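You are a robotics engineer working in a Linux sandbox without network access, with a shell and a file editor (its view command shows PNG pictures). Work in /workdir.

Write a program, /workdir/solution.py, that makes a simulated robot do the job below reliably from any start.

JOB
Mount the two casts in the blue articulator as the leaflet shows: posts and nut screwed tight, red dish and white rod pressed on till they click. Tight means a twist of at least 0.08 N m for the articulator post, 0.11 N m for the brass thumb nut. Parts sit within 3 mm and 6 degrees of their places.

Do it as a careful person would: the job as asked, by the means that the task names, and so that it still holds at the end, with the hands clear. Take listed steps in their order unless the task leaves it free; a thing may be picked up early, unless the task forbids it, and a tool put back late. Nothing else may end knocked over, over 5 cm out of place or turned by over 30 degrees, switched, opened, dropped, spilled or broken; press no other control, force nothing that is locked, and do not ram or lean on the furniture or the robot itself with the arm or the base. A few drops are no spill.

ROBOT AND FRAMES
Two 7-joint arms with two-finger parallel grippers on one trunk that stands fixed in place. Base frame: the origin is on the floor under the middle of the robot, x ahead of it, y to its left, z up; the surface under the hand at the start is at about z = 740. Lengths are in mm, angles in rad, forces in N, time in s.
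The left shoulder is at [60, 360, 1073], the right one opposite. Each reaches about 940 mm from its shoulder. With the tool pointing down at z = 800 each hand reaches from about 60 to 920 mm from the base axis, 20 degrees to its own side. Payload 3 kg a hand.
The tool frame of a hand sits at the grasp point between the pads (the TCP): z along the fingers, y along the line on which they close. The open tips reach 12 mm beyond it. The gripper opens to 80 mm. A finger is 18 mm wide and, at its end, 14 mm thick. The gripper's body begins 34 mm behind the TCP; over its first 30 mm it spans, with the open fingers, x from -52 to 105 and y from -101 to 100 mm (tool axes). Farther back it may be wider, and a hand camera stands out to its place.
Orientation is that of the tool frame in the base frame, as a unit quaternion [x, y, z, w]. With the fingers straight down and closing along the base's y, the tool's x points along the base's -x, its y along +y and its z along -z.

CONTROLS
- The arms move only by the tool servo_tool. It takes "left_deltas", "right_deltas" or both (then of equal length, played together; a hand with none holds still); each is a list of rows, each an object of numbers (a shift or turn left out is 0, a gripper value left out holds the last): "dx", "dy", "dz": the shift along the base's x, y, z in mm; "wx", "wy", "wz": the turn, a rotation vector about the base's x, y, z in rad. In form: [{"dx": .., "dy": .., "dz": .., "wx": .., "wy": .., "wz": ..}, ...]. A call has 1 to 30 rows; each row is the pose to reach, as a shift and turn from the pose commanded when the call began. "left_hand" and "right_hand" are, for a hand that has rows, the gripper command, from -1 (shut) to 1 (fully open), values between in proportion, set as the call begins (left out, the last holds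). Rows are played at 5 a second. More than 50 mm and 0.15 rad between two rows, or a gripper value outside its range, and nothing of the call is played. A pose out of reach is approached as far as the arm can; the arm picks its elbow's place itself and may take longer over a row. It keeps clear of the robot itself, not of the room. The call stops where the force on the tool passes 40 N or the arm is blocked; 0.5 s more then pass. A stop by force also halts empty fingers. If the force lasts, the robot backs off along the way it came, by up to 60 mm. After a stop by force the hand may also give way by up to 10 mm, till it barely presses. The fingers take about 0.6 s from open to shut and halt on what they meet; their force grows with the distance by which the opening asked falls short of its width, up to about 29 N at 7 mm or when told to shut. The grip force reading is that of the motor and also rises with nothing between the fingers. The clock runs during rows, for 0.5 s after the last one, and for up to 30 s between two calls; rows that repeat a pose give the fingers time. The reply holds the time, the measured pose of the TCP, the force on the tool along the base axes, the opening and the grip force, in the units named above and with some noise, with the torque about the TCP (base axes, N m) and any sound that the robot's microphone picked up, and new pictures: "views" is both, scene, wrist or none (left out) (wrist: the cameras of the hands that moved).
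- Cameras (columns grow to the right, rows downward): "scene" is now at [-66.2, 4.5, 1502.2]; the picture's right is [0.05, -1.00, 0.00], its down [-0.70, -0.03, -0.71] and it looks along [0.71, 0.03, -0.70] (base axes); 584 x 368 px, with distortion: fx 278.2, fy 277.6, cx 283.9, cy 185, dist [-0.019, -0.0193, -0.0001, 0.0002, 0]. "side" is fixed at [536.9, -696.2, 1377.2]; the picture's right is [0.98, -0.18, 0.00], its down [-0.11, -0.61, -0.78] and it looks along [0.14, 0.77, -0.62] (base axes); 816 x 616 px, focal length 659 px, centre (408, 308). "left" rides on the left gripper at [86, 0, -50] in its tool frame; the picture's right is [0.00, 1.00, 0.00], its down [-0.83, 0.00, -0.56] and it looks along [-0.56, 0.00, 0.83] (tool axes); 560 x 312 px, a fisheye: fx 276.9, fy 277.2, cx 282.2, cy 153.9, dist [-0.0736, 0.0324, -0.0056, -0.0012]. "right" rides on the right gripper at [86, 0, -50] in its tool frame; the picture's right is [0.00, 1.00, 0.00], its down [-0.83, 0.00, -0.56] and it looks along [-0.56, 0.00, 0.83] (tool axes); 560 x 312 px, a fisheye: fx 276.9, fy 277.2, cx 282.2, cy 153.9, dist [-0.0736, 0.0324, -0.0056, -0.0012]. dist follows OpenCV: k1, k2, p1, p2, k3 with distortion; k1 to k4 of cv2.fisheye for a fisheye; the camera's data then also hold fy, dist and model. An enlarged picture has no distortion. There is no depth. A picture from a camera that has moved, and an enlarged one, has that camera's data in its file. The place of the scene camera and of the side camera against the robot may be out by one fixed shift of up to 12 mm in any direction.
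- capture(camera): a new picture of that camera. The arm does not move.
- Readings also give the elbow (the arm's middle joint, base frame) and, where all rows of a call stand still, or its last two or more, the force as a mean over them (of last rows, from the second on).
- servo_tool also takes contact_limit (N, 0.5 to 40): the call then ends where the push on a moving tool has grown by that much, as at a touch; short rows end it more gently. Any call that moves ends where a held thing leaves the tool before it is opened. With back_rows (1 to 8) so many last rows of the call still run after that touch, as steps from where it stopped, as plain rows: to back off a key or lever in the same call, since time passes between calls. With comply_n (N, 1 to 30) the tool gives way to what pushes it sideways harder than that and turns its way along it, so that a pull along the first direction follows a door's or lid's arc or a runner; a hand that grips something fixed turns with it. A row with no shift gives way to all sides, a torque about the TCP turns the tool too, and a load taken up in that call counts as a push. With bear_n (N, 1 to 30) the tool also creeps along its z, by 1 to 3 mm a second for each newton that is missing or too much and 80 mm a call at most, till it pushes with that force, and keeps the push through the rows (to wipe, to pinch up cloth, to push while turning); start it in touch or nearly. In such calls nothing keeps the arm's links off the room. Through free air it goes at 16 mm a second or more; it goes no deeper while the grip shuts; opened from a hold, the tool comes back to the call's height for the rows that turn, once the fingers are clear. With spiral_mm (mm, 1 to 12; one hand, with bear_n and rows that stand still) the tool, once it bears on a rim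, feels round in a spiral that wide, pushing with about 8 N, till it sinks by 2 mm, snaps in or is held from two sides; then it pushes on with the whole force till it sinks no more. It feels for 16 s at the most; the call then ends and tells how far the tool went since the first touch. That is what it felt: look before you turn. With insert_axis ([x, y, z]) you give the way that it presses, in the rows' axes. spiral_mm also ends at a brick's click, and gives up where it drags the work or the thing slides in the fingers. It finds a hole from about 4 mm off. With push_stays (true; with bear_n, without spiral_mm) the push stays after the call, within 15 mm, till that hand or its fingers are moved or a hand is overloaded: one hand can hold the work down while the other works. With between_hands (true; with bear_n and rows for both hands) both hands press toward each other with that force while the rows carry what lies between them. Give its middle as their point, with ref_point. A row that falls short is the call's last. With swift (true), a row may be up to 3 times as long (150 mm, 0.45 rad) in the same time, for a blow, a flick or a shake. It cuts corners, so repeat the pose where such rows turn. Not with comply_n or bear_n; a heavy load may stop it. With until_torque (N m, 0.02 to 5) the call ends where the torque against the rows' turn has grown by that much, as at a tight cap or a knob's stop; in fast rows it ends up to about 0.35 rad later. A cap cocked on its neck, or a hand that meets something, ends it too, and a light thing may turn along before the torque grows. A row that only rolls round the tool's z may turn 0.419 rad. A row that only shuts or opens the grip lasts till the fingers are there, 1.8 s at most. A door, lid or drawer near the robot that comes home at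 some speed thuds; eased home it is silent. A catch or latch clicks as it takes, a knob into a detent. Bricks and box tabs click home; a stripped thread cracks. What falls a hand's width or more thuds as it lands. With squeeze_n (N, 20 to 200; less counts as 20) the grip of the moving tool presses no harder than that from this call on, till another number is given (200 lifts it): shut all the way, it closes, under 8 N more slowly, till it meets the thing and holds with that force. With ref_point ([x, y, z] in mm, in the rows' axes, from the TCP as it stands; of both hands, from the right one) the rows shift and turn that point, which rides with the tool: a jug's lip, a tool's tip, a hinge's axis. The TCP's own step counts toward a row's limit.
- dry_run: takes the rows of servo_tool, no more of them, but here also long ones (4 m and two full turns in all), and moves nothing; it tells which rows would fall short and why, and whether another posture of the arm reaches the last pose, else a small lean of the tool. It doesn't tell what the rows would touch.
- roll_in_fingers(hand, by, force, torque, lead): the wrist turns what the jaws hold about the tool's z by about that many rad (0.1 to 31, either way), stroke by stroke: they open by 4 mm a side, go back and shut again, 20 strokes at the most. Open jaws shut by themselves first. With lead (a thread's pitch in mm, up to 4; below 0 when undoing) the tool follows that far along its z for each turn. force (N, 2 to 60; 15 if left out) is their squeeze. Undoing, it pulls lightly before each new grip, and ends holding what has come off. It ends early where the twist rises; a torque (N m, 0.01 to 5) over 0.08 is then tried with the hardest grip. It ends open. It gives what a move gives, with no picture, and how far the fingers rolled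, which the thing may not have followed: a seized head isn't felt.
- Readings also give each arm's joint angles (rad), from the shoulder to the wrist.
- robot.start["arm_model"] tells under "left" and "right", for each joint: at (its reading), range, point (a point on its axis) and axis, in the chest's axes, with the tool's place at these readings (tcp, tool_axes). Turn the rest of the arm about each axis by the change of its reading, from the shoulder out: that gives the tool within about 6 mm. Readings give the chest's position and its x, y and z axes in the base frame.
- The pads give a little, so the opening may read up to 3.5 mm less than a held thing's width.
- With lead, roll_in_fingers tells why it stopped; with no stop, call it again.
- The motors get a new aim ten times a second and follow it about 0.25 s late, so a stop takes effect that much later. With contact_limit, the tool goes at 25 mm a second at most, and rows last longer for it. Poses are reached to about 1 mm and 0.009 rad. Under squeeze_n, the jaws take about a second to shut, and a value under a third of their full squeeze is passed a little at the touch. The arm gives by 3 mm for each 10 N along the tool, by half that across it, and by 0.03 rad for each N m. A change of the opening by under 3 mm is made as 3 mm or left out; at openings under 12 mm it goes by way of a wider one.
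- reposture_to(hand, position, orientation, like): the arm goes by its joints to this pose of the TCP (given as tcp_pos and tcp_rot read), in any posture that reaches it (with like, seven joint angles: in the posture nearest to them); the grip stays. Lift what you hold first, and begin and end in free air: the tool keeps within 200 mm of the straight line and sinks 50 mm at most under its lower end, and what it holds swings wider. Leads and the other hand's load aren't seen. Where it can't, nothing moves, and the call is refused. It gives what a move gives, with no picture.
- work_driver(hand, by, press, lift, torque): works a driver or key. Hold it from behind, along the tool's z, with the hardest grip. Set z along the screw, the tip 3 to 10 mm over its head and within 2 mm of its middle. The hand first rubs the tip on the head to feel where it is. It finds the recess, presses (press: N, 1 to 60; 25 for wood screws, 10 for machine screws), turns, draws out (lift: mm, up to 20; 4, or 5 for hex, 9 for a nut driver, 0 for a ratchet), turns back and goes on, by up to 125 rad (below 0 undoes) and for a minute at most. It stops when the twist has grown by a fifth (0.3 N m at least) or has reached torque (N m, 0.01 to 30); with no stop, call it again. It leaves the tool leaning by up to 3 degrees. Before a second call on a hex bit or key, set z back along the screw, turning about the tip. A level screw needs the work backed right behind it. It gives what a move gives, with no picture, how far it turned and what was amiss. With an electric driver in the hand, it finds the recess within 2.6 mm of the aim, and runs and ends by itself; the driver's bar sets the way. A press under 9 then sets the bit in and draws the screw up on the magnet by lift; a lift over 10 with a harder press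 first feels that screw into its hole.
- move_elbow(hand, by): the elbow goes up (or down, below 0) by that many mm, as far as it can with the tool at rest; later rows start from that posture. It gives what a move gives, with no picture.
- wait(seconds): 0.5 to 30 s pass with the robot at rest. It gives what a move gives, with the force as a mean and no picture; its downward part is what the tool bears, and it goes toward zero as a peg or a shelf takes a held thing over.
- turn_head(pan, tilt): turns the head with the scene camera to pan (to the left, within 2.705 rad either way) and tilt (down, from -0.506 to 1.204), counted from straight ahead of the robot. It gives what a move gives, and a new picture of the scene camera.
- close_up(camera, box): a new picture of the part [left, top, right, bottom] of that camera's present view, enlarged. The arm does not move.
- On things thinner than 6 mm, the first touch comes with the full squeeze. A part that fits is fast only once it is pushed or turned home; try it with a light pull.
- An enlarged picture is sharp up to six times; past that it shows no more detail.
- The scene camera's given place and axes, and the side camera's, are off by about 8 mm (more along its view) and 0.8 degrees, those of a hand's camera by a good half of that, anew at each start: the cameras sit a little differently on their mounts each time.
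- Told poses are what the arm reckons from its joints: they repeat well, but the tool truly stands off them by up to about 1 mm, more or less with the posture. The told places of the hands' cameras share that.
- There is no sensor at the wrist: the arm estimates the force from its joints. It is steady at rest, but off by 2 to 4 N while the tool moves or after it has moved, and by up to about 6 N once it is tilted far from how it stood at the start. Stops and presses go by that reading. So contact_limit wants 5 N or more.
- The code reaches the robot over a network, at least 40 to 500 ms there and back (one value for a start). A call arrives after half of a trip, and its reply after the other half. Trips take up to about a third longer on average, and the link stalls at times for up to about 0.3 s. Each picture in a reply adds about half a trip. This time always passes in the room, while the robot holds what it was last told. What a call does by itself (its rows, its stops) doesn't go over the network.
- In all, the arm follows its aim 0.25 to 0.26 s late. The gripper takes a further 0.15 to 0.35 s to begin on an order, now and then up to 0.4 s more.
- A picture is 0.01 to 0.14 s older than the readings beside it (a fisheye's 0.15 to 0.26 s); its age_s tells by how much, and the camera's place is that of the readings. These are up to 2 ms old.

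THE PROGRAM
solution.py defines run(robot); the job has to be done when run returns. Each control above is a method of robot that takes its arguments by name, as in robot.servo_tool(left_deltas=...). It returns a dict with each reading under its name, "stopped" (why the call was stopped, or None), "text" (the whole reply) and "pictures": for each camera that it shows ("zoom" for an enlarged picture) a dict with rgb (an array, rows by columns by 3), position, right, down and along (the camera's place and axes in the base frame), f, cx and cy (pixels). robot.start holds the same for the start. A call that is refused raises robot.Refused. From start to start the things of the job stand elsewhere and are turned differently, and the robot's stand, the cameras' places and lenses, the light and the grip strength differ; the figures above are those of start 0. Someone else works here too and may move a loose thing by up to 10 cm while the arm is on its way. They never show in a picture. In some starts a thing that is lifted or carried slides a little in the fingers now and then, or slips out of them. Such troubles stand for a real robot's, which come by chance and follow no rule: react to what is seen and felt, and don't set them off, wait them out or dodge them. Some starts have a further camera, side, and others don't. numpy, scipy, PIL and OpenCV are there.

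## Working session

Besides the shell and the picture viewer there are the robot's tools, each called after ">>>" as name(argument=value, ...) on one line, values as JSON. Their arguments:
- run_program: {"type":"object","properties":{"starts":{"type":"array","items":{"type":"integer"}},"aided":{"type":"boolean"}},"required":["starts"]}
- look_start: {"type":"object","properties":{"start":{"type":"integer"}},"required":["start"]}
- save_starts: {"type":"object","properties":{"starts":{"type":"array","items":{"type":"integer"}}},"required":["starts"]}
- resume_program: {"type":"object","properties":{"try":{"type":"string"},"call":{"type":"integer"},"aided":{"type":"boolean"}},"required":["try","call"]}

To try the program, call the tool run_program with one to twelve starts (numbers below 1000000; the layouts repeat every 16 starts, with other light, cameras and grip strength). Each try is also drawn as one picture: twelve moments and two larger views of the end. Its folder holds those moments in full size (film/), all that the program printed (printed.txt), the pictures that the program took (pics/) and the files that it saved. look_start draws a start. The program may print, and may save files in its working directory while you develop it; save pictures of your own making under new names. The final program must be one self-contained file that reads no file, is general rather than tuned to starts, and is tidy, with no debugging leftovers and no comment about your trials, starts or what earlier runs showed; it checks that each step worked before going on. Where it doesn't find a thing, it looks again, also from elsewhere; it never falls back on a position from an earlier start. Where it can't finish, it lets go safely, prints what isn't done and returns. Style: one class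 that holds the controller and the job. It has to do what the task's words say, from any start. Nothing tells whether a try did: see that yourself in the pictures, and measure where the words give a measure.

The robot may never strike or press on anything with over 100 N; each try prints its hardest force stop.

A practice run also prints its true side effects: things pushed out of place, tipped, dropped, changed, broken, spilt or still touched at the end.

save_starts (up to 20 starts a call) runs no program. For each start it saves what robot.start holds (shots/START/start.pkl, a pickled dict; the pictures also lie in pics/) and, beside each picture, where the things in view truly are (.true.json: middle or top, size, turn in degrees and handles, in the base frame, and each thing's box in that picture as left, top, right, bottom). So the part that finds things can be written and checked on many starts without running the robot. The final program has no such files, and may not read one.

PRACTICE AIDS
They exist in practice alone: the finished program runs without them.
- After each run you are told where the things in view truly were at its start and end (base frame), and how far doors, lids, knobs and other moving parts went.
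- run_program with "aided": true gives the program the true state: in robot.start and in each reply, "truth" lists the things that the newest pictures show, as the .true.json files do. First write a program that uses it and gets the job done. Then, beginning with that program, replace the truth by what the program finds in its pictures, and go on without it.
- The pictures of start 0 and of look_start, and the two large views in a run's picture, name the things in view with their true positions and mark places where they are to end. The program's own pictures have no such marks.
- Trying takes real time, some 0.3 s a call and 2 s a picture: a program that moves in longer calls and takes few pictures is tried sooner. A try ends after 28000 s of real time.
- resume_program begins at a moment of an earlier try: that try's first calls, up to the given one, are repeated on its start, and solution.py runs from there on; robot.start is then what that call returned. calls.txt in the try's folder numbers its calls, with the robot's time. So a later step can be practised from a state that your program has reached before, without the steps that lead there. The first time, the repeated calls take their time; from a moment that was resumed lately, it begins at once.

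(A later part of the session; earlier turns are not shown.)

```bash
cd /workdir; cat > t_lay.py <<'EOF'
import json,pickle,glob
for s in range(16):
    d={}
    for f in sorted(glob.glob(f'shots/{s}/pics/*.true.json')):
        j=json.load(open(f))
        if s==0 and 'scene' in f: print(str(j)[:1500])
        things = j if isinstance(j,list) else j.get('things')
        for t in things:
            d[(t['name'],tuple(t['centre']))]=t
    p=pickle.load(open(f'shots/{s}/start.pkl','rb'))
    print('== start',s,p['left_tcp_pos'],p['right_tcp_pos'],p['chest position'],p['chest axes'][0],p['head pan, tilt'],list(p['pictures']))
    for k,t in d.items():
        print('   %-24s'%t['name'],t['centre'],t['size'],'yaw',t['yaw'],'tilt',t['tilt'],t['foot_top_z'])
EOF
python3 t_lay.py | head -150
```

```text
{'time_s': 0.0, 'things': [{'name': 'blue articulator frame', 'centre': [750.0, 30.0, 755.0], 'size': [144.0, 180.0, 30.0], 'yaw': -90.0, 'tilt': 0, 'foot_top_z': [740.0, 770.0], 'box': [267, 159, 302, 193]}, {'name': 'black mounting plate', 'centre': [671.0, 166.0, 754.0], 'size': [52.0, 52.0, 13.0], 'yaw': -87.0, 'tilt': 0, 'foot_top_z': [748.0, 761.0], 'box': [240, 182, 254, 194]}, {'name': 'yellow lower cast', 'centre': [668.0, 253.0, 769.0], 'size': [67.0, 57.0, 43.0], 'yaw': -87.0, 'tilt': 0, 'foot_top_z': [748.0, 791.0], 'box': [215, 178, 233, 194]}, {'name': 'purple bite record', 'centre': [638.0, 355.0, 753.0], 'size': [71.0, 45.0, 10.0], 'yaw': 88.0, 'tilt': 0, 'foot_top_z': [748.0, 758.0], 'box': [184, 188, 203, 198]}, {'name': 'green upper cast', 'centre': [763.0, 350.0, 769.0], 'size': [67.0, 57.0, 43.0], 'yaw': -87.0, 'tilt': 0, 'foot_top_z': [748.0, 791.0], 'box': [196, 159, 213, 176]}, {'name': 'orange mounting plate', 'centre': [765.0, 254.0, 765.0], 'size':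 [52.0, 52.0, 34.0], 'yaw': -87.0, 'tilt': 0, 'foot_top_z': [748.0, 782.0], 'box': [221, 165, 235, 176]}, {'name': 'blue articulator bow', 'centre': [691.0, -272.0, 765.0], 'size': [140.0, 169.0, 34.0], 'yaw': 81.0, 'tilt': 0, 'foot_top_z': [748.0, 782.0], 'box': [344, 168, 385, 207]}, {'name': 'guide pin', 'centre': [749.0, -152.0, 819.0], 'size': [16.0, 16.0, 141.0], 'yaw': -89.0, 'tilt': 1, 'foot_top_z': [748.0, 889.0], 'box': [330, 156, 334, 169]}, {'name': 'articulator post', 'centre': [721.0, -103.0,
== start 0 [504.9, 240.9, 1051.3] [519.9, -202.9, 1000.4] [0.1, -0.2, 1073.0] [1.0, 0.0, 0.0] [0.045, 0.775] ['scene', 'right', 'left', 'side']
   blue articulator frame   [750.0, 30.0, 755.0] [144.0, 180.0, 30.0] yaw -90.0 tilt 0 [740.0, 770.0]
   black mounting plate     [671.0, 166.0, 754.0] [52.0, 52.0, 13.0] yaw -87.0 tilt 0 [748.0, 761.0]
   yellow lower cast        [668.0, 253.0, 769.0] [67.0, 57.0, 43.0] yaw -87.0 tilt 0 [748.0, 791.0]
   purple bite record       [638.0, 355.0, 753.0] [71.0, 45.0, 10.0] yaw 88.0 tilt 0 [748.0, 758.0]
   green upper cast         [763.0, 350.0, 769.0] [67.0, 57.0, 43.0] yaw -87.0 tilt 0 [748.0, 791.0]
   orange mounting plate    [765.0, 254.0, 765.0] [52.0, 52.0, 34.0] yaw -87.0 tilt 0 [748.0, 782.0]
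   blue articulator bow     [691.0, -272.0, 765.0] [140.0, 169.0, 34.0] yaw 81.0 tilt 0 [748.0, 782.0]
   guide pin                [749.0, -152.0, 819.0] [16.0, 16.0, 141.0] yaw -89.0 tilt 1 [748.0, 889.0]
   articulator post         [721.0, -103.0, 800.0] [20.0, 20.0, 105.0] yaw -89.0 tilt 0 [748.0, 853.0]
   articulator post         [783.0, -102.0, 800.0] [20.0, 20.0, 105.0] yaw -89.0 tilt 0 [748.0, 853.0]
   red guide dish           [769.0, 170.0, 754.0] [32.0, 32.0, 13.0] yaw -87.0 tilt 0 [748.0, 761.0]
   brass thumb nut          [661.0, -104.0, 755.0] [27.0, 27.0, 14.0] yaw -89.0 tilt 0 [748.0, 762.0]
   white rest rod           [666.0, -141.0, 755.0] [14.0, 14.0, 44.0] yaw -60.0 tilt 90 [747.0, 763.0]
   address label            [659.0, -430.0, 815.0] [66.0, 102.0, 0.0] yaw -90.0 tilt 0 [814.0, 816.0]
   wooden parts board       [722.0, -203.0, 765.0] [260.0, 190.0, 50.0] yaw -89.0 tilt 0 [740.0, 790.0]
   label feeder             [691.0, -430.0, 777.0] [120.0, 118.0, 75.0] yaw -90.0 tilt 0 [740.0, 815.0]
== start 1 [334.5, 677.9, 1024.3] [615.2, -129.0, 1038.8] [0.0, -0.1, 1073.1] [1.0, 0.0, 0.0] [0.124, 0.726] ['scene', 'right', 'left', 'side']
   blue articulator frame   [800.0, 130.0, 755.0] [144.0, 180.0, 30.0] yaw -90.0 tilt 0 [740.0, 770.0]
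   black mounting plate     [702.0, 273.0, 754.0] [52.0, 52.0, 13.0] yaw -90.0 tilt 0 [748.0, 761.0]
   yellow lower cast        [702.0, 360.0, 769.0] [67.0, 57.0, 43.0] yaw -90.0 tilt 0 [748.0, 791.0]
   purple bite record       [682.0, 448.0, 753.0] [71.0, 45.0, 10.0] yaw 154.0 tilt 0 [748.0, 758.0]
   green upper cast         [802.0, 453.0, 769.0] [67.0, 57.0, 43.0] yaw -90.0 tilt 0 [748.0, 791.0]
   orange mounting plate    [800.0, 357.0, 765.0] [52.0, 52.0, 34.0] yaw -90.0 tilt 0 [748.0, 782.0]
   blue articulator bow     [750.0, -160.0, 765.0] [140.0, 169.0, 34.0] yaw -90.0 tilt 0 [748.0, 782.0]
   guide pin                [778.0, -53.0, 819.0] [16.0, 16.0, 141.0] yaw -90.0 tilt 0 [748.0, 889.0]
   articulator post         [750.0, -5.0, 800.0] [20.0, 20.0, 105.0] yaw -90.0 tilt 0 [748.0, 853.0]
   articulator post         [812.0, -5.0, 800.0] [20.0, 20.0, 105.0] yaw -90.0 tilt 0 [748.0, 853.0]
   red guide dish           [800.0, 273.0, 754.0] [32.0, 32.0, 13.0] yaw -90.0 tilt 0 [748.0, 761.0]
   brass thumb nut          [705.0, 21.0, 755.0] [27.0, 27.0, 14.0] yaw 47.0 tilt 0 [748.0, 762.0]
   white rest rod           [679.0, -48.0, 755.0] [14.0, 14.0, 44.0] yaw -126.0 tilt 90 [747.0, 763.0]
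   address label            [709.0, -330.0, 815.0] [66.0, 102.0, 0.0] yaw -90.0 tilt 0 [814.0, 816.0]
   wooden parts board       [750.0, -105.0, 765.0] [260.0, 190.0, 50.0] yaw -90.0 tilt 0 [740.0, 790.0]
   label feeder             [741.0, -330.0, 777.0] [120.0, 118.0, 75.0] yaw -90.0 tilt 0 [740.0, 815.0]
== start 2 [501.3, 205.7, 1022.3] [468.5, -283.0, 1037.6] [-0.1, -0.0, 1073.0] [1.0, 0.0, 0.0] [-0.066, 0.759] ['scene', 'right', 'left', 'side']
   blue articulator frame   [750.0, -20.0, 755.0] [144.0, 180.0, 30.0] yaw -90.0 tilt 0 [740.0, 770.0]
   black mounting plate     [652.0, 123.0, 754.0] [52.0, 52.0, 13.0] yaw -90.0 tilt 0 [748.0, 761.0]
   yellow lower cast        [609.0, 201.0, 769.0] [67.0, 57.0, 43.0] yaw -103.0 tilt 0 [748.0, 791.0]
   purple bite record       [622.0, 304.0, 753.0] [71.0, 45.0, 10.0] yaw 125.0 tilt 0 [748.0, 758.0]
   green upper cast         [809.0, 282.0, 767.0] [67.0, 57.0, 43.0] yaw -158.0 tilt 10 [738.0, 796.0]
   orange mounting plate    [750.0, 207.0, 765.0] [52.0, 52.0, 34.0] yaw -90.0 tilt 0 [748.0, 782.0]
   blue articulator bow     [700.0, -310.0, 765.0] [140.0, 169.0, 34.0] yaw -90.0 tilt 0 [748.0, 782.0]
   guide pin                [728.0, -203.0, 819.0] [16.0, 16.0, 141.0] yaw -90.0 tilt 0 [748.0, 889.0]
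   articulator post         [700.0, -155.0, 800.0] [20.0, 20.0, 105.0] yaw -90.0 tilt 0 [748.0, 853.0]
   articulator post         [762.0, -155.0, 800.0] [20.0, 20.0, 105.0] yaw -90.0 tilt 0 [748.0, 853.0]
   red guide dish           [750.0, 123.0, 754.0] [32.0, 32.0, 13.0] yaw -90.0 tilt 0 [748.0, 761.0]
   brass thumb nut          [647.0, -119.0, 752.0] [27.0, 27.0, 14.0] yaw 21.0 tilt 44 [734.0, 770.0]
   white rest rod           [645.0, -220.0, 770.0] [14.0, 14.0, 44.0] yaw -90.0 tilt 0 [748.0, 792.0]
   grey cast board          [700.0, 215.0, 744.0] [270.0, 190.0, 8.0] yaw -90.0 tilt 0 [740.0, 748.0]
   address label            [659.0, -480.0, 815.0] [66.0, 102.0, 0.0] yaw -90.0 tilt 0 [814.0, 816.0]
   wooden parts board       [700.0, -255.0, 765.0] [260.0, 190.0, 50.0] yaw -90.0 tilt 0 [740.0, 790.0]
== start 3 [567.8, 293.3, 1023.2] [501.3, -157.2, 1017.4] [0.1, -0.1, 1073.0] [1.0, 0.0, 0.0] [0.122, 0.731] ['scene', 'right', 'left', 'side']
   blue articulator frame   [791.0, 69.0, 755.0] [144.0, 180.0, 30.0] yaw -94.0 tilt 0 [740.0, 770.0]
   black mounting plate     [701.0, 216.0, 754.0] [52.0, 52.0, 13.0] yaw -89.0 tilt 0 [748.0, 761.0]
   yellow lower cast        [700.0, 303.0, 769.0] [67.0, 57.0, 43.0] yaw -89.0 tilt 0 [748.0, 791.0]
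   purple bite record       [695.0, 396.0, 753.0] [71.0, 45.0, 10.0] yaw -89.0 tilt 0 [748.0, 758.0]
   green upper cast         [798.0, 398.0, 769.0] [67.0, 57.0, 43.0] yaw -89.0 tilt 0 [748.0, 791.0]
   orange mounting plate    [798.0, 302.0, 765.0] [52.0, 52.0, 34.0] yaw -89.0 tilt 0 [748.0, 782.0]
   blue articulator bow     [750.0, -210.0, 765.0] [140.0, 169.0, 34.0] yaw -90.0 tilt 0 [748.0, 782.0]
   guide pin                [778.0, -103.0, 819.0] [16.0, 16.0, 141.0] yaw -90.0 tilt 0 [748.0, 889.0]
   articulator post         [750.0, -55.0, 800.0] [20.0, 20.0, 105.0] yaw -90.0 tilt 0 [748.0, 853.0]
   articulator post         [812.0, -55.0, 800.0] [20.0, 20.0, 105.0] yaw -90.0 tilt 0 [748.0, 853.0]
   red guide dish           [799.0, 218.0, 754.0] [32.0, 32.0, 13.0] yaw -89.0 tilt 0 [748.0, 761.0]
   brass thumb nut          [690.0, -55.0, 755.0] [27.0, 27.0, 14.0] yaw -90.0 tilt 0 [748.0, 762.0]
   white rest rod           [705.0, -106.0, 755.0] [14.0, 14.0, 44.0] yaw 12.0 tilt 90 [747.0, 763.0]
   grey cast board          [747.0, 309.0, 744.0] [270.0, 190.0, 8.0] yaw -89.0 tilt 0 [740.0, 748.0]
   address label            [709.0, -380.0, 815.0] [66.0, 102.0, 0.0] yaw -90.0 tilt 0 [814.0, 816.0]
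   wooden parts board       [750.0, -155.0, 765.0] [260.0, 190.0, 50.0] yaw -90.0 tilt 0 [740.0, 790.0]
== start 4 [614.2, 207.5, 1011.4] [487.2, -263.3, 1077.7] [-0.0, -0.1, 1072.9] [1.0, 0.0, 0.0] [-0.019, 0.757] ['scene', 'right', 'left', 'side']
   blue articulator frame   [737.0, -74.0, 755.0] [144.0, 180.0, 30.0] yaw -88.0 tilt 0 [740.0, 770.0]
   black mounting plate     [652.0, 73.0, 754.0] [52.0, 52.0, 13.0] yaw -90.0 tilt 0 [748.0, 761.0]
   yellow lower cast        [652.0, 160.0, 769.0] [67.0, 57.0, 43.0] yaw -90.0 tilt 0 [748.0, 791.0]
   purple bite record       [642.0, 262.0, 753.0] [71.0, 45.0, 10.0] yaw -2.0 tilt 0 [748.0, 758.0]
   green upper cast         [748.0, 243.0, 769.0] [67.0, 57.0, 43.0] yaw 89.0 tilt 0 [748.0, 791.0]
   orange mounting plate    [750.0, 157.0, 765.0] [52.0, 52.0, 34.0] yaw -90.0 tilt 0 [748.0, 782.0]
   blue articulator bow     [715.0, -377.0, 765.0] [140.0, 169.0, 34.0] yaw -92.0 tilt 0 [748.0, 782.0]
   guide pin                [730.0, -254.0, 819.0] [16.0, 16.0, 141.0] yaw -90.0 tilt 1 [748.0, 889.0]
   articulator post         [702.0, -204.0, 800.0] [20.0, 20.0, 105.0] yaw -90.0 tilt 0 [748.0, 853.0]
   articulator post         [764.0, -204.0, 800.0] [20.0, 20.0, 105.0] yaw -90.0 tilt 0 [748.0, 853.0]
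   red guide dish           [813.0, 270.0, 746.0] [32.0, 32.0, 13.0] yaw 66.0 tilt 0 [740.0, 753.0]
   brass thumb nut          [612.0, -229.0, 755.0] [27.0, 27.0, 14.0] yaw 156.0 tilt 0 [748.0, 762.0]
   white rest rod           [664.0, -246.0, 755.0] [14.0, 14.0, 44.0] yaw -55.0 tilt 90 [747.0, 763.0]
   grey cast board          [700.0, 165.0, 744.0] [270.0, 190.0, 8.0] yaw -90.0 tilt 0 [740.0, 748.0]
   folded teal t-shirt      [694.0, 432.0, 792.0] [189.0, 229.0, 21.0] yaw -90.0 tilt 0 [782.0, 802.0]
   folded teal t-shirt      [695.0, 433.0, 771.0] [189.0, 229.0, 21.0] yaw -89.0 tilt 0 [758.0, 783.0]
== start 5 [640.2, 235.6, 1001.8] [468.7, -226.7, 1060.0] [0.1, 0.0, 1073.0] [1.0, 0.0, 0.0] [0.017, 0.775] ['scene', 'right', 'left', 'side']
   blue articulator frame   [750.0, -20.0, 755.0] [144.0, 180.0, 30.0] yaw -90.0 tilt 0 [740.0, 770.0]
   black mounting plate     [652.0, 123.0, 754.0] [52.0, 52.0, 13.0] yaw -90.0 tilt 0 [748.0, 761.0]
   yellow lower cast        [652.0, 210.0, 769.0] [67.0, 57.0, 43.0] yaw -90.0 tilt 0 [748.0, 791.0]
   purple bite record       [649.0, 303.0, 753.0] [71.0, 45.0, 10.0] yaw -90.0 tilt 0 [748.0, 758.0]
   green upper cast         [792.0, 267.0, 767.0] [67.0, 57.0, 43.0] yaw 180.0 tilt 13 [737.0, 798.0]
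   orange mounting plate    [750.0, 207.0, 765.0] [52.0, 52.0, 34.0] yaw -90.0 tilt 0 [748.0, 782.0]
   blue articulator bow     [701.0, -310.0, 765.0] [140.0, 169.0, 34.0] yaw -90.0 tilt 0 [748.0, 782.0]
   guide pin                [728.0, -203.0, 819.0] [16.0, 16.0, 141.0] yaw -90.0 tilt 0 [748.0, 889.0]
   articulator post         [700.0, -155.0, 800.0] [20.0, 20.0, 105.0] yaw -90.0 tilt 0 [748.0, 853.0]
   articulator post         [762.0, -155.0, 800.0] [20.0, 20.0, 105.0] yaw -90.0 tilt 0 [748.0, 853.0]
   red guide dish           [750.0, 123.0, 754.0] [32.0, 32.0, 13.0] yaw -90.0 tilt 0 [748.0, 761.0]
   brass thumb nut          [595.0, -185.0, 749.0] [27.0, 27.0, 14.0] yaw -73.0 tilt 18 [737.0, 761.0]
   white rest rod           [682.0, -207.0, 755.0] [14.0, 14.0, 44.0] yaw 154.0 tilt 90 [747.0, 763.0]
   grey cast board          [700.0, 215.0, 744.0] [270.0, 190.0, 8.0] yaw -90.0 tilt 0 [740.0, 748.0]
   folded teal t-shirt      [694.0, 482.0, 792.0] [189.0, 229.0, 21.0] yaw -90.0 tilt 0 [782.0, 802.0]
   folded teal t-shirt      [695.0, 483.0, 771.0] [189.0, 229.0, 21.0] yaw -89.0 tilt 0 [758.0, 783.0]
== start 6 [522.2, 297.8, 1077.7] [674.4, -173.0, 1083.6] [-0.2, -0.1, 1073.2] [1.0, 0.0, 0.0] [0.08, 0.771] ['scene', 'right', 'left', 'side']
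   blue articulator frame   [750.0, 80.0, 755.0] [144.0, 180.0, 30.0] yaw -90.0 tilt 0 [740.0, 770.0]
   black mounting plate     [652.0, 223.0, 754.0] [52.0, 52.0, 13.0] yaw -90.0 tilt 0 [748.0, 761.0]
   yellow lower cast        [652.0, 310.0, 769.0] [67.0, 57.0, 43.0] yaw -90.0 tilt 0 [748.0, 791.0]
   purple bite record       [649.0, 403.0, 753.0] [71.0, 45.0, 10.0] yaw -90.0 tilt 0 [748.0, 758.0]
   green upper cast         [752.0, 403.0, 769.0] [67.0, 57.0, 43.0] yaw -90.0 tilt 0 [748.0, 791.0]
   orange mounting plate    [750.0, 307.0, 765.0] [52.0, 52.0, 34.0] yaw -90.0 tilt 0 [748.0, 782.0]
   blue articulator bow     [692.0, -198.0, 765.0] [140.0, 169.0, 34.0] yaw -94.0 tilt 0 [748.0, 782.0]
   guide pin                [726.0, -93.0, 819.0] [16.0, 16.0, 141.0] yaw -94.0 tilt 0 [748.0, 889.0]
   articulator post         [701.0, -43.0, 800.0] [20.0, 20.0, 105.0] yaw -94.0 tilt 0 [748.0, 853.0]
   articulator post         [763.0, -47.0, 800.0] [20.0, 20.0, 105.0] yaw -94.0 tilt 0 [748.0, 853.0]
   red guide dish           [815.0, 371.0, 746.0] [32.0, 32.0, 13.0] yaw -104.0 tilt 0 [740.0, 753.0]
   brass thumb nut          [616.0, -60.0, 755.0] [27.0, 27.0, 14.0] yaw -117.0 tilt 0 [748.0, 762.0]
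   white rest rod           [684.0, -88.0, 755.0] [14.0, 14.0, 44.0] yaw -139.0 tilt 90 [747.0, 763.0]
   address label            [659.0, -380.0, 815.0] [66.0, 102.0, 0.0] yaw -90.0 tilt 0 [814.0, 816.0]
   wooden parts board       [695.0, -143.0, 765.0] [260.0, 190.0, 50.0] yaw -94.0 tilt 0 [740.0, 790.0]
   label feeder             [691.0, -380.0, 777.0] [120.0, 118.0, 75.0] yaw -90.0 tilt 0 [740.0, 815.0]
== start 7 [621.4, 247.8, 1050.8] [547.9, -264.9, 1073.3] [0.1, 0.1, 1072.9] [1.0, 0.0, 0.0] [-0.023, 0.723] ['scene', 'right', 'left', 'side']
   blue articulator frame   [785.0, -31.0, 755.0] [144.0, 180.0, 30.0] yaw -91.0 tilt 0 [740.0, 770.0]
   black mounting plate     [669.0, 122.0, 754.0] [52.0, 52.0, 13.0] yaw 20.0 tilt 0 [748.0, 761.0]
   yellow lower cast        [702.0, 210.0, 769.0] [67.0, 57.0, 43.0] yaw -90.0 tilt 0 [748.0, 791.0]
   purple bite record       [699.0, 303.0, 753.0] [71.0, 45.0, 10.0] yaw -90.0 tilt 0 [748.0, 758.0]
   green upper cast         [802.0, 303.0, 769.0] [67.0, 57.0, 43.0] yaw -90.0 tilt 0 [748.0, 791.0]
   orange mounting plate    [800.0, 207.0, 765.0] [52.0, 52.0, 34.0] yaw -90.0 tilt 0 [748.0, 782.0]
   blue articulator bow     [750.0, -310.0, 765.0] [140.0, 169.0, 34.0] yaw -90.0 tilt 0 [748.0, 782.0]
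   guide pin                [778.0, -203.0, 819.0] [16.0, 16.0, 141.0] yaw -90.0 tilt 0 [748.0, 889.0]
   articulator post         [750.0, -155.0, 800.0] [20.0, 20.0, 105.0] yaw -90.0 tilt 0 [748.0, 853.0]
   articulator post         [812.0, -155.0, 800.0] [20.0, 20.0, 105.0] yaw -90.0 tilt 0 [748.0, 853.0]
   red guide dish           [800.0, 123.0, 754.0] [32.0, 32.0, 13.0] yaw -90.0 tilt 0 [748.0, 761.0]
   brass thumb nut          [666.0, -150.0, 755.0] [27.0, 27.0, 14.0] yaw 127.0 tilt 0 [748.0, 762.0]
   white rest rod           [733.0, -209.0, 755.0] [14.0, 14.0, 44.0] yaw -78.0 tilt 90 [747.0, 763.0]
   grey cast board          [750.0, 215.0, 744.0] [270.0, 190.0, 8.0] yaw -90.0 tilt 0 [740.0, 748.0]
   folded teal t-shirt      [744.0, 482.0, 792.0] [189.0, 229.0, 21.0] yaw -90.0 tilt 0 [782.0, 802.0]
   address label            [709.0, -480.0, 815.0] [66.0, 102.0, 0.0] yaw -90.0 tilt 0 [814.0, 816.0]
== start 8 [495.8, 246.2, 1006.6] [616.1, -254.8, 1088.3] [0.0, -0.1, 1073.0] [1.0, 0.0, 0.0] [0.01, 0.768] ['scene', 'right', 'left', 'side']
   blue articulator frame   [733.0, 70.0, 755.0] [144.0, 180.0, 30.0] yaw -88.0 tilt 0 [740.0, 770.0]
   black mounting plate     [652.0, 223.0, 754.0] [52.0, 52.0, 13.0] yaw -90.0 tilt 0 [748.0, 761.0]
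   yellow lower cast        [652.0, 310.0, 769.0] [67.0, 57.0, 43.0] yaw -90.0 tilt 0 [748.0, 791.0]
   purple bite record       [649.0, 403.0, 753.0] [71.0, 45.0, 10.0] yaw -90.0 tilt 0 [748.0, 758.0]
   green upper cast         [815.0, 407.0, 764.0] [67.0, 57.0, 43.0] yaw -90.0 tilt 44 [729.0, 800.0]
   orange mounting plate    [750.0, 307.0, 765.0] [52.0, 52.0, 34.0] yaw -90.0 tilt 0 [748.0, 782.0]
   blue articulator bow     [701.0, -210.0, 765.0] [140.0, 169.0, 34.0] yaw -90.0 tilt 0 [748.0, 782.0]
   guide pin                [728.0, -103.0, 819.0] [16.0, 16.0, 141.0] yaw -90.0 tilt 0 [748.0, 889.0]
   articulator post         [700.0, -55.0, 800.0] [20.0, 20.0, 105.0] yaw -90.0 tilt 0 [748.0, 853.0]
   articulator post         [762.0, -55.0, 800.0] [20.0, 20.0, 105.0] yaw -90.0 tilt 0 [748.0, 853.0]
   red guide dish           [750.0, 223.0, 754.0] [32.0, 32.0, 13.0] yaw -90.0 tilt 0 [748.0, 761.0]
   brass thumb nut          [597.0, -38.0, 751.0] [27.0, 27.0, 14.0] yaw 82.0 tilt 40 [734.0, 768.0]
```

```bash
cd /workdir; cat > t_lay.py <<'EOF'
import json,pickle,glob
short={'blue articulator frame':'frame','black mounting plate':'black','yellow lower cast':'yel','purple bite record':'purp','green upper cast':'green','orange mounting plate':'orange','blue articulator bow':'bow','guide pin':'pin','articulator post':'post','red guide dish':'dish','brass thumb nut':'nut','white rest rod':'rod','grey cast board':'GB','wooden parts board':'WB'}
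for s in range(16):
    d={}
    for f in sorted(glob.glob(f'shots/{s}/pics/*.true.json')):
        j=json.load(open(f))
        for t in j['things']:
            d[(t['name'],tuple(t['centre']))]=t
    p=pickle.load(open(f'shots/{s}/start.pkl','rb'))
    if s<8: continue
    print('== start',s,p['left_tcp_pos'],p['right_tcp_pos'],p['head pan, tilt'],list(p['pictures']))
    print('   '+'; '.join('%s %d,%d,%d y%d%s'%(short[t['name']],*t['centre'],t['yaw'],' T%d'%t['tilt'] if t['tilt'] else '') for t in d.values() if t['name'] in short))
EOF
python3 t_lay.py
python3 - <<'EOF'
from PIL import Image
ims=[Image.open(f'/workdir/shots/{s}/pics/000_side.png').crop((200,120,700,616)).resize((400,397)) for s in range(16)]
W=Image.new('RGB',(1600,1588))
for i,m in enumerate(ims): W.paste(m,(i%4*400,i//4*397))
W.save('/workdir/pics/sides.png')
EOF
```

```text
== start 8 [495.8, 246.2, 1006.6] [616.1, -254.8, 1088.3] [0.01, 0.768] ['scene', 'right', 'left', 'side']
   frame 733,70,755 y-88; black 652,223,754 y-90; yel 652,310,769 y-90; purp 649,403,753 y-90; green 815,407,764 y-90 T44; orange 750,307,765 y-90; bow 701,-210,765 y-90; pin 728,-103,819 y-90; post 700,-55,800 y-90; post 762,-55,800 y-90; dish 750,223,754 y-90; nut 597,-38,751 y82 T40; rod 681,-99,755 y-136 T90; GB 700,315,744 y-90
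== start 9 [599.5, 228.2, 1007.9] [586.7, -210.8, 1066.9] [0.01, 0.754] ['scene', 'right', 'left', 'side']
   frame 750,30,755 y-90; black 609,171,754 y-16; yel 652,260,769 y-90; purp 649,353,753 y-90; green 761,339,769 y-22; orange 750,257,765 y-90; bow 700,-260,765 y-90; pin 728,-153,819 y-90; post 700,-105,800 y-90; post 762,-105,800 y-90; dish 750,173,754 y-90; nut 619,-81,755 y58; rod 642,-150,755 y-80 T90; GB 700,265,744 y-90; WB 700,-205,765 y-90
== start 10 [577.4, 330.5, 1084.2] [504.0, -234.9, 1071.9] [0.122, 0.773] ['scene', 'right', 'left', 'side']
   frame 750,80,755 y-90; black 652,223,754 y-90; yel 652,310,769 y-90; purp 649,403,753 y-90; green 736,399,769 y67; orange 750,307,765 y-90; bow 693,-212,760 y177 T5; pin 728,-104,819 y-90 T1; post 700,-55,800 y-90; post 762,-55,800 y-90; dish 750,223,754 y-90; nut 625,-30,755 y140; rod 632,-94,755 y-62 T90; GB 700,315,744 y-90
== start 11 [535.4, 274.6, 1087.5] [675.1, -169.1, 1058.6] [0.075, 0.742] ['scene', 'right', 'left', 'side']
   frame 750,130,755 y-90; black 675,270,754 y-92; yel 678,357,769 y-92; purp 663,453,753 y99; green 782,446,769 y-92; orange 776,350,765 y-92; bow 700,-160,765 y-90; pin 728,-53,819 y-90; post 700,-5,800 y-90; post 762,-5,800 y-90; dish 773,266,754 y-92; nut 650,4,755 y103; rod 645,-70,770 y-90; WB 700,-105,765 y-90
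== start 12 [466.3, 717.9, 987.3] [591.3, -338.5, 1007.8] [0.052, 0.766] ['scene', 'right', 'left', 'side']
   frame 740,22,755 y-86; black 652,173,754 y-90; yel 652,260,769 y-90; purp 650,367,753 y-7; green 752,353,769 y-90; orange 750,257,765 y-90; bow 701,-260,765 y-90; pin 728,-153,819 y-90; post 700,-105,800 y-90; post 762,-105,800 y-90; dish 816,370,746 y-15; nut 598,-81,752 y-72 T44; rod 645,-170,770 y-90; WB 700,-205,765 y-90
== start 13 [517.8, 234.5, 1085.1] [632.7, -291.1, 1037.7] [-0.061, 0.792] ['scene', 'right', 'left', 'side']
   frame 710,21,755 y-89; black 652,173,754 y-90; yel 652,260,769 y-90; purp 608,350,753 y148; green 778,342,769 y-96; orange 750,257,765 y-90; bow 660,-266,765 y-176; pin 728,-154,819 y-90 T1; post 700,-105,800 y-90; post 762,-105,800 y-90; dish 750,173,754 y-90; nut 640,-105,755 y-90; rod 633,-149,755 y68 T90; WB 700,-205,765 y-90
== start 14 [619.6, 316.5, 1089.2] [489.4, -244.1, 1021.1] [0.068, 0.787] ['scene', 'right', 'left', 'side']
   frame 742,27,755 y-91; black 652,173,754 y-90; yel 652,260,769 y-90; purp 649,353,753 y-90; green 719,356,769 y79; orange 750,257,765 y-90; bow 700,-260,765 y-90; pin 728,-153,819 y-90; post 700,-105,800 y-90; post 762,-105,800 y-90; dish 801,338,753 y-72 T26; nut 613,-84,755 y-90; rod 669,-147,755 y-4 T90; WB 700,-205,765 y-90; GB 700,265,744 y-90
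== start 15 [546.9, 322.7, 1024.2] [635.6, -278.2, 1066.8] [0.127, 0.789] ['scene', 'right', 'left', 'side']
   frame 750,80,755 y-90; black 639,217,754 y-88; yel 637,304,769 y-88; purp 608,387,753 y149; green 736,387,769 y-158; orange 734,303,765 y-88; bow 700,-210,765 y-90; pin 728,-103,819 y-90; post 700,-55,800 y-90; post 762,-55,800 y-90; dish 737,219,754 y-88; nut 656,-39,755 y-138; rod 672,-104,755 y113 T90; GB 684,310,744 y-88
```

View /workdir/pics/sides.png

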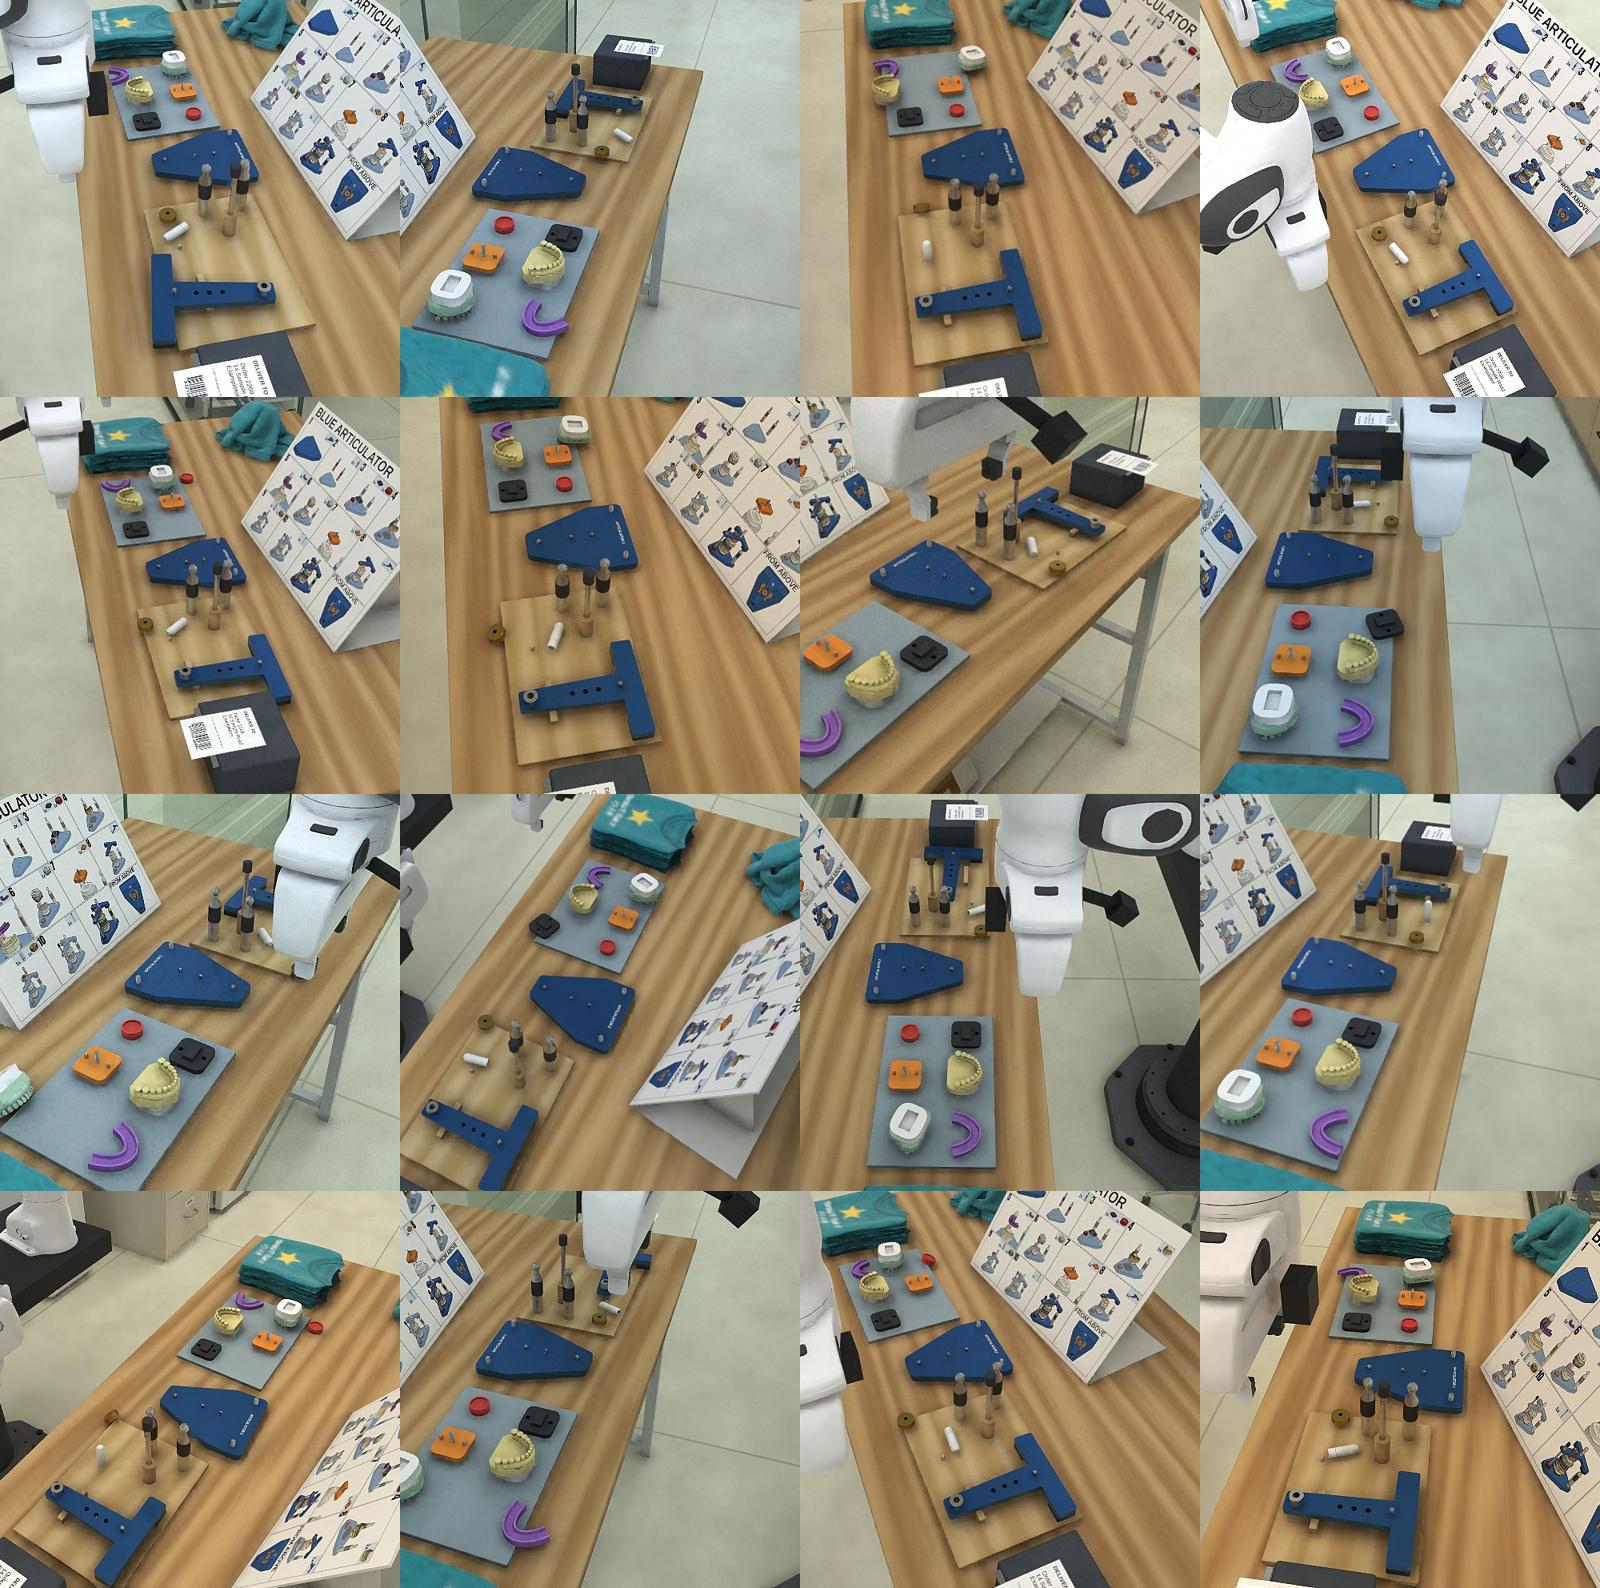

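```bash
cd /workdir; cat > solution.py <<'EOF'
import numpy as np
def run(robot):
    rows=[{'dy':40*i,'dx':-10*i} for i in range(1,6)]
    rows2=[{'dy':-40*i,'dx':-10*i} for i in range(1,6)]
    r=robot.servo_tool(left_deltas=rows,right_deltas=rows2,views='scene')
    print(r['text'])
    for b in ([236,78,296,116],[282,78,342,116],[236,104,296,142],[282,104,342,142],[236,120,296,158],[282,120,342,158]):
        r = robot.close_up(camera='scene', box=b)
        print(r['text'])
EOF
```

```text
(no output)
```

>>> run_program(starts=[0], aided=true)

```text
start 0: the program ran to its end; ended at 3 s after 7 calls; force stops 0; side effects: none; picture: runs/003_start0/film.png
truly, at the start (base frame, mm): blue articulator frame middle [750.0, 30.0, 755.0], turned -90.0 degrees; black mounting plate middle [671.0, 166.0, 754.0], turned -87.0 degrees; yellow lower cast middle [668.0, 253.0, 769.0], turned -87.0 degrees; purple bite record middle [638.0, 355.0, 753.0], turned 88.0 degrees; green upper cast middle [763.0, 350.0, 769.0], turned -87.0 degrees; orange mounting plate middle [765.0, 254.0, 765.0], turned -87.0 degrees; blue articulator bow middle [691.0, -272.0, 765.0], turned 81.0 degrees; guide pin middle [749.0, -152.0, 819.0], turned -89.0 degrees; articulator post middle [721.0, -103.0, 800.0], turned -89.0 degrees; articulator post middle [783.0, -102.0, 800.0], turned -89.0 degrees; red guide dish middle [769.0, 170.0, 754.0], turned -87.0 degrees; brass thumb nut middle [661.0, -104.0, 755.0], turned -89.0 degrees; white rest rod middle [666.0, -141.0, 755.0], turned -60.0 degrees; address label middle [659.0, -430.0, 815.0], turned -90.0 degrees; wooden parts board middle [722.0, -203.0, 765.0], turned -89.0 degrees; label feeder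 middle [691.0, -430.0, 777.0], turned -90.0 degrees
truly, at the end (base frame, mm): blue articulator frame middle [750.0, 30.0, 755.0], turned -90.0 degrees; black mounting plate middle [671.0, 166.0, 754.0], turned -87.0 degrees; yellow lower cast middle [668.0, 253.0, 769.0], turned -87.0 degrees; purple bite record middle [638.0, 355.0, 753.0], turned 88.0 degrees; green upper cast middle [763.0, 350.0, 769.0], turned -87.0 degrees; orange mounting plate middle [765.0, 254.0, 765.0], turned -87.0 degrees; blue articulator bow middle [691.0, -272.0, 765.0], turned 81.0 degrees; guide pin middle [749.0, -152.0, 819.0], turned -89.0 degrees; articulator post middle [721.0, -103.0, 800.0], turned -89.0 degrees; articulator post middle [783.0, -102.0, 800.0], turned -89.0 degrees; red guide dish middle [769.0, 170.0, 754.0], turned -87.0 degrees; brass thumb nut middle [661.0, -104.0, 755.0], turned -89.0 degrees; white rest rod middle [666.0, -141.0, 755.0], turned -60.0 degrees; address label middle [659.0, -430.0, 815.0], turned -90.0 degrees; label feeder middle [691.0, -430.0, 777.0], turned -90.0 degrees; folded teal t-shirt middle [694.0, 532.0, 792.0], turned -90.0 degrees
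time: 2.3
left_tcp_pos: [455.1, 440.7, 1051.4]
left_tcp_rot: [0.0, 1.0, 0.0, 0.0]
left_ft_force: [-0.5, 1.0, 0.2]
left_ft_torque: [-0.13, -0.16, 0.02]
left_gripper_width: 80.0
left_finger_force: 0.0
left_joint angles: [-0.066, -0.422, -0.129, 2.555, -0.063, 1.005, -0.15]
left_elbow: [5.2, 367.0, 1394.9]
right_tcp_pos: [470.5, -402.5, 1000.1]
right_tcp_rot: [0.001, 1.0, 0.001, 0.0]
right_ft_force: [-1.5, -1.2, -0.2]
right_ft_torque: [0.04, -0.09, -0.09]
right_gripper_width: 80.0
right_finger_force: 0.1
right_joint angles: [0.044, -0.314, -0.148, 2.604, -0.059, 0.85, -0.056]
right_elbow: [40.9, -373.0, 1399.1]
left joints allow a turn about the tool's z of: [4.189, -3.142]
right joints allow a turn about the tool's z of: [2.269, -4.363]
chest position: [-0.0, -0.2, 1073.0]
chest axes: [[1.0, 0.0, 0.0001], [0.0, 1.0, 0.0], [-0.0001, 0.0, 1.0]]
head pan, tilt: [0.045, 0.775]
9.68 times; it has an f, cx and cy of its own
9.68 times; it has an f, cx and cy of its own
9.71 times; it has an f, cx and cy of its own
9.71 times; it has an f, cx and cy of its own
9.73 times; it has an f, cx and cy of its own
9.71 times; it has an f, cx and cy of its own
```

```bash
cd /workdir; cat > mont.py <<'EOF'
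import sys
from PIL import Image
def mont(out, files, cols, scale=1.0):
    ims=[Image.open(f).convert('RGB') if isinstance(f,str) else f for f in files]
    ims=[m.resize((int(m.width*scale),int(m.height*scale)),Image.LANCZOS) for m in ims]
    w=max(m.width for m in ims);h=max(m.height for m in ims)
    rows=(len(ims)+cols-1)//cols
    W=Image.new('RGB',(w*cols,h*rows))
    for i,m in enumerate(ims): W.paste(m,(i%cols*w,i//cols*h))
    W.save(out)
if __name__=='__main__':
    mont(sys.argv[1],sys.argv[4:],int(sys.argv[2]),float(sys.argv[3]))
EOF
ls runs/003_start0/pics/*.png; python3 mont.py pics/m.png 2 1.3 runs/003_start0/pics/00[2-7]_zoom.png
```

```text
runs/003_start0/pics/000_left.png
runs/003_start0/pics/000_right.png
runs/003_start0/pics/000_scene.png
runs/003_start0/pics/000_side.png
runs/003_start0/pics/001_scene.png
runs/003_start0/pics/002_zoom.png
runs/003_start0/pics/003_zoom.png
runs/003_start0/pics/004_zoom.png
runs/003_start0/pics/005_zoom.png
runs/003_start0/pics/006_zoom.png
runs/003_start0/pics/007_zoom.png
```

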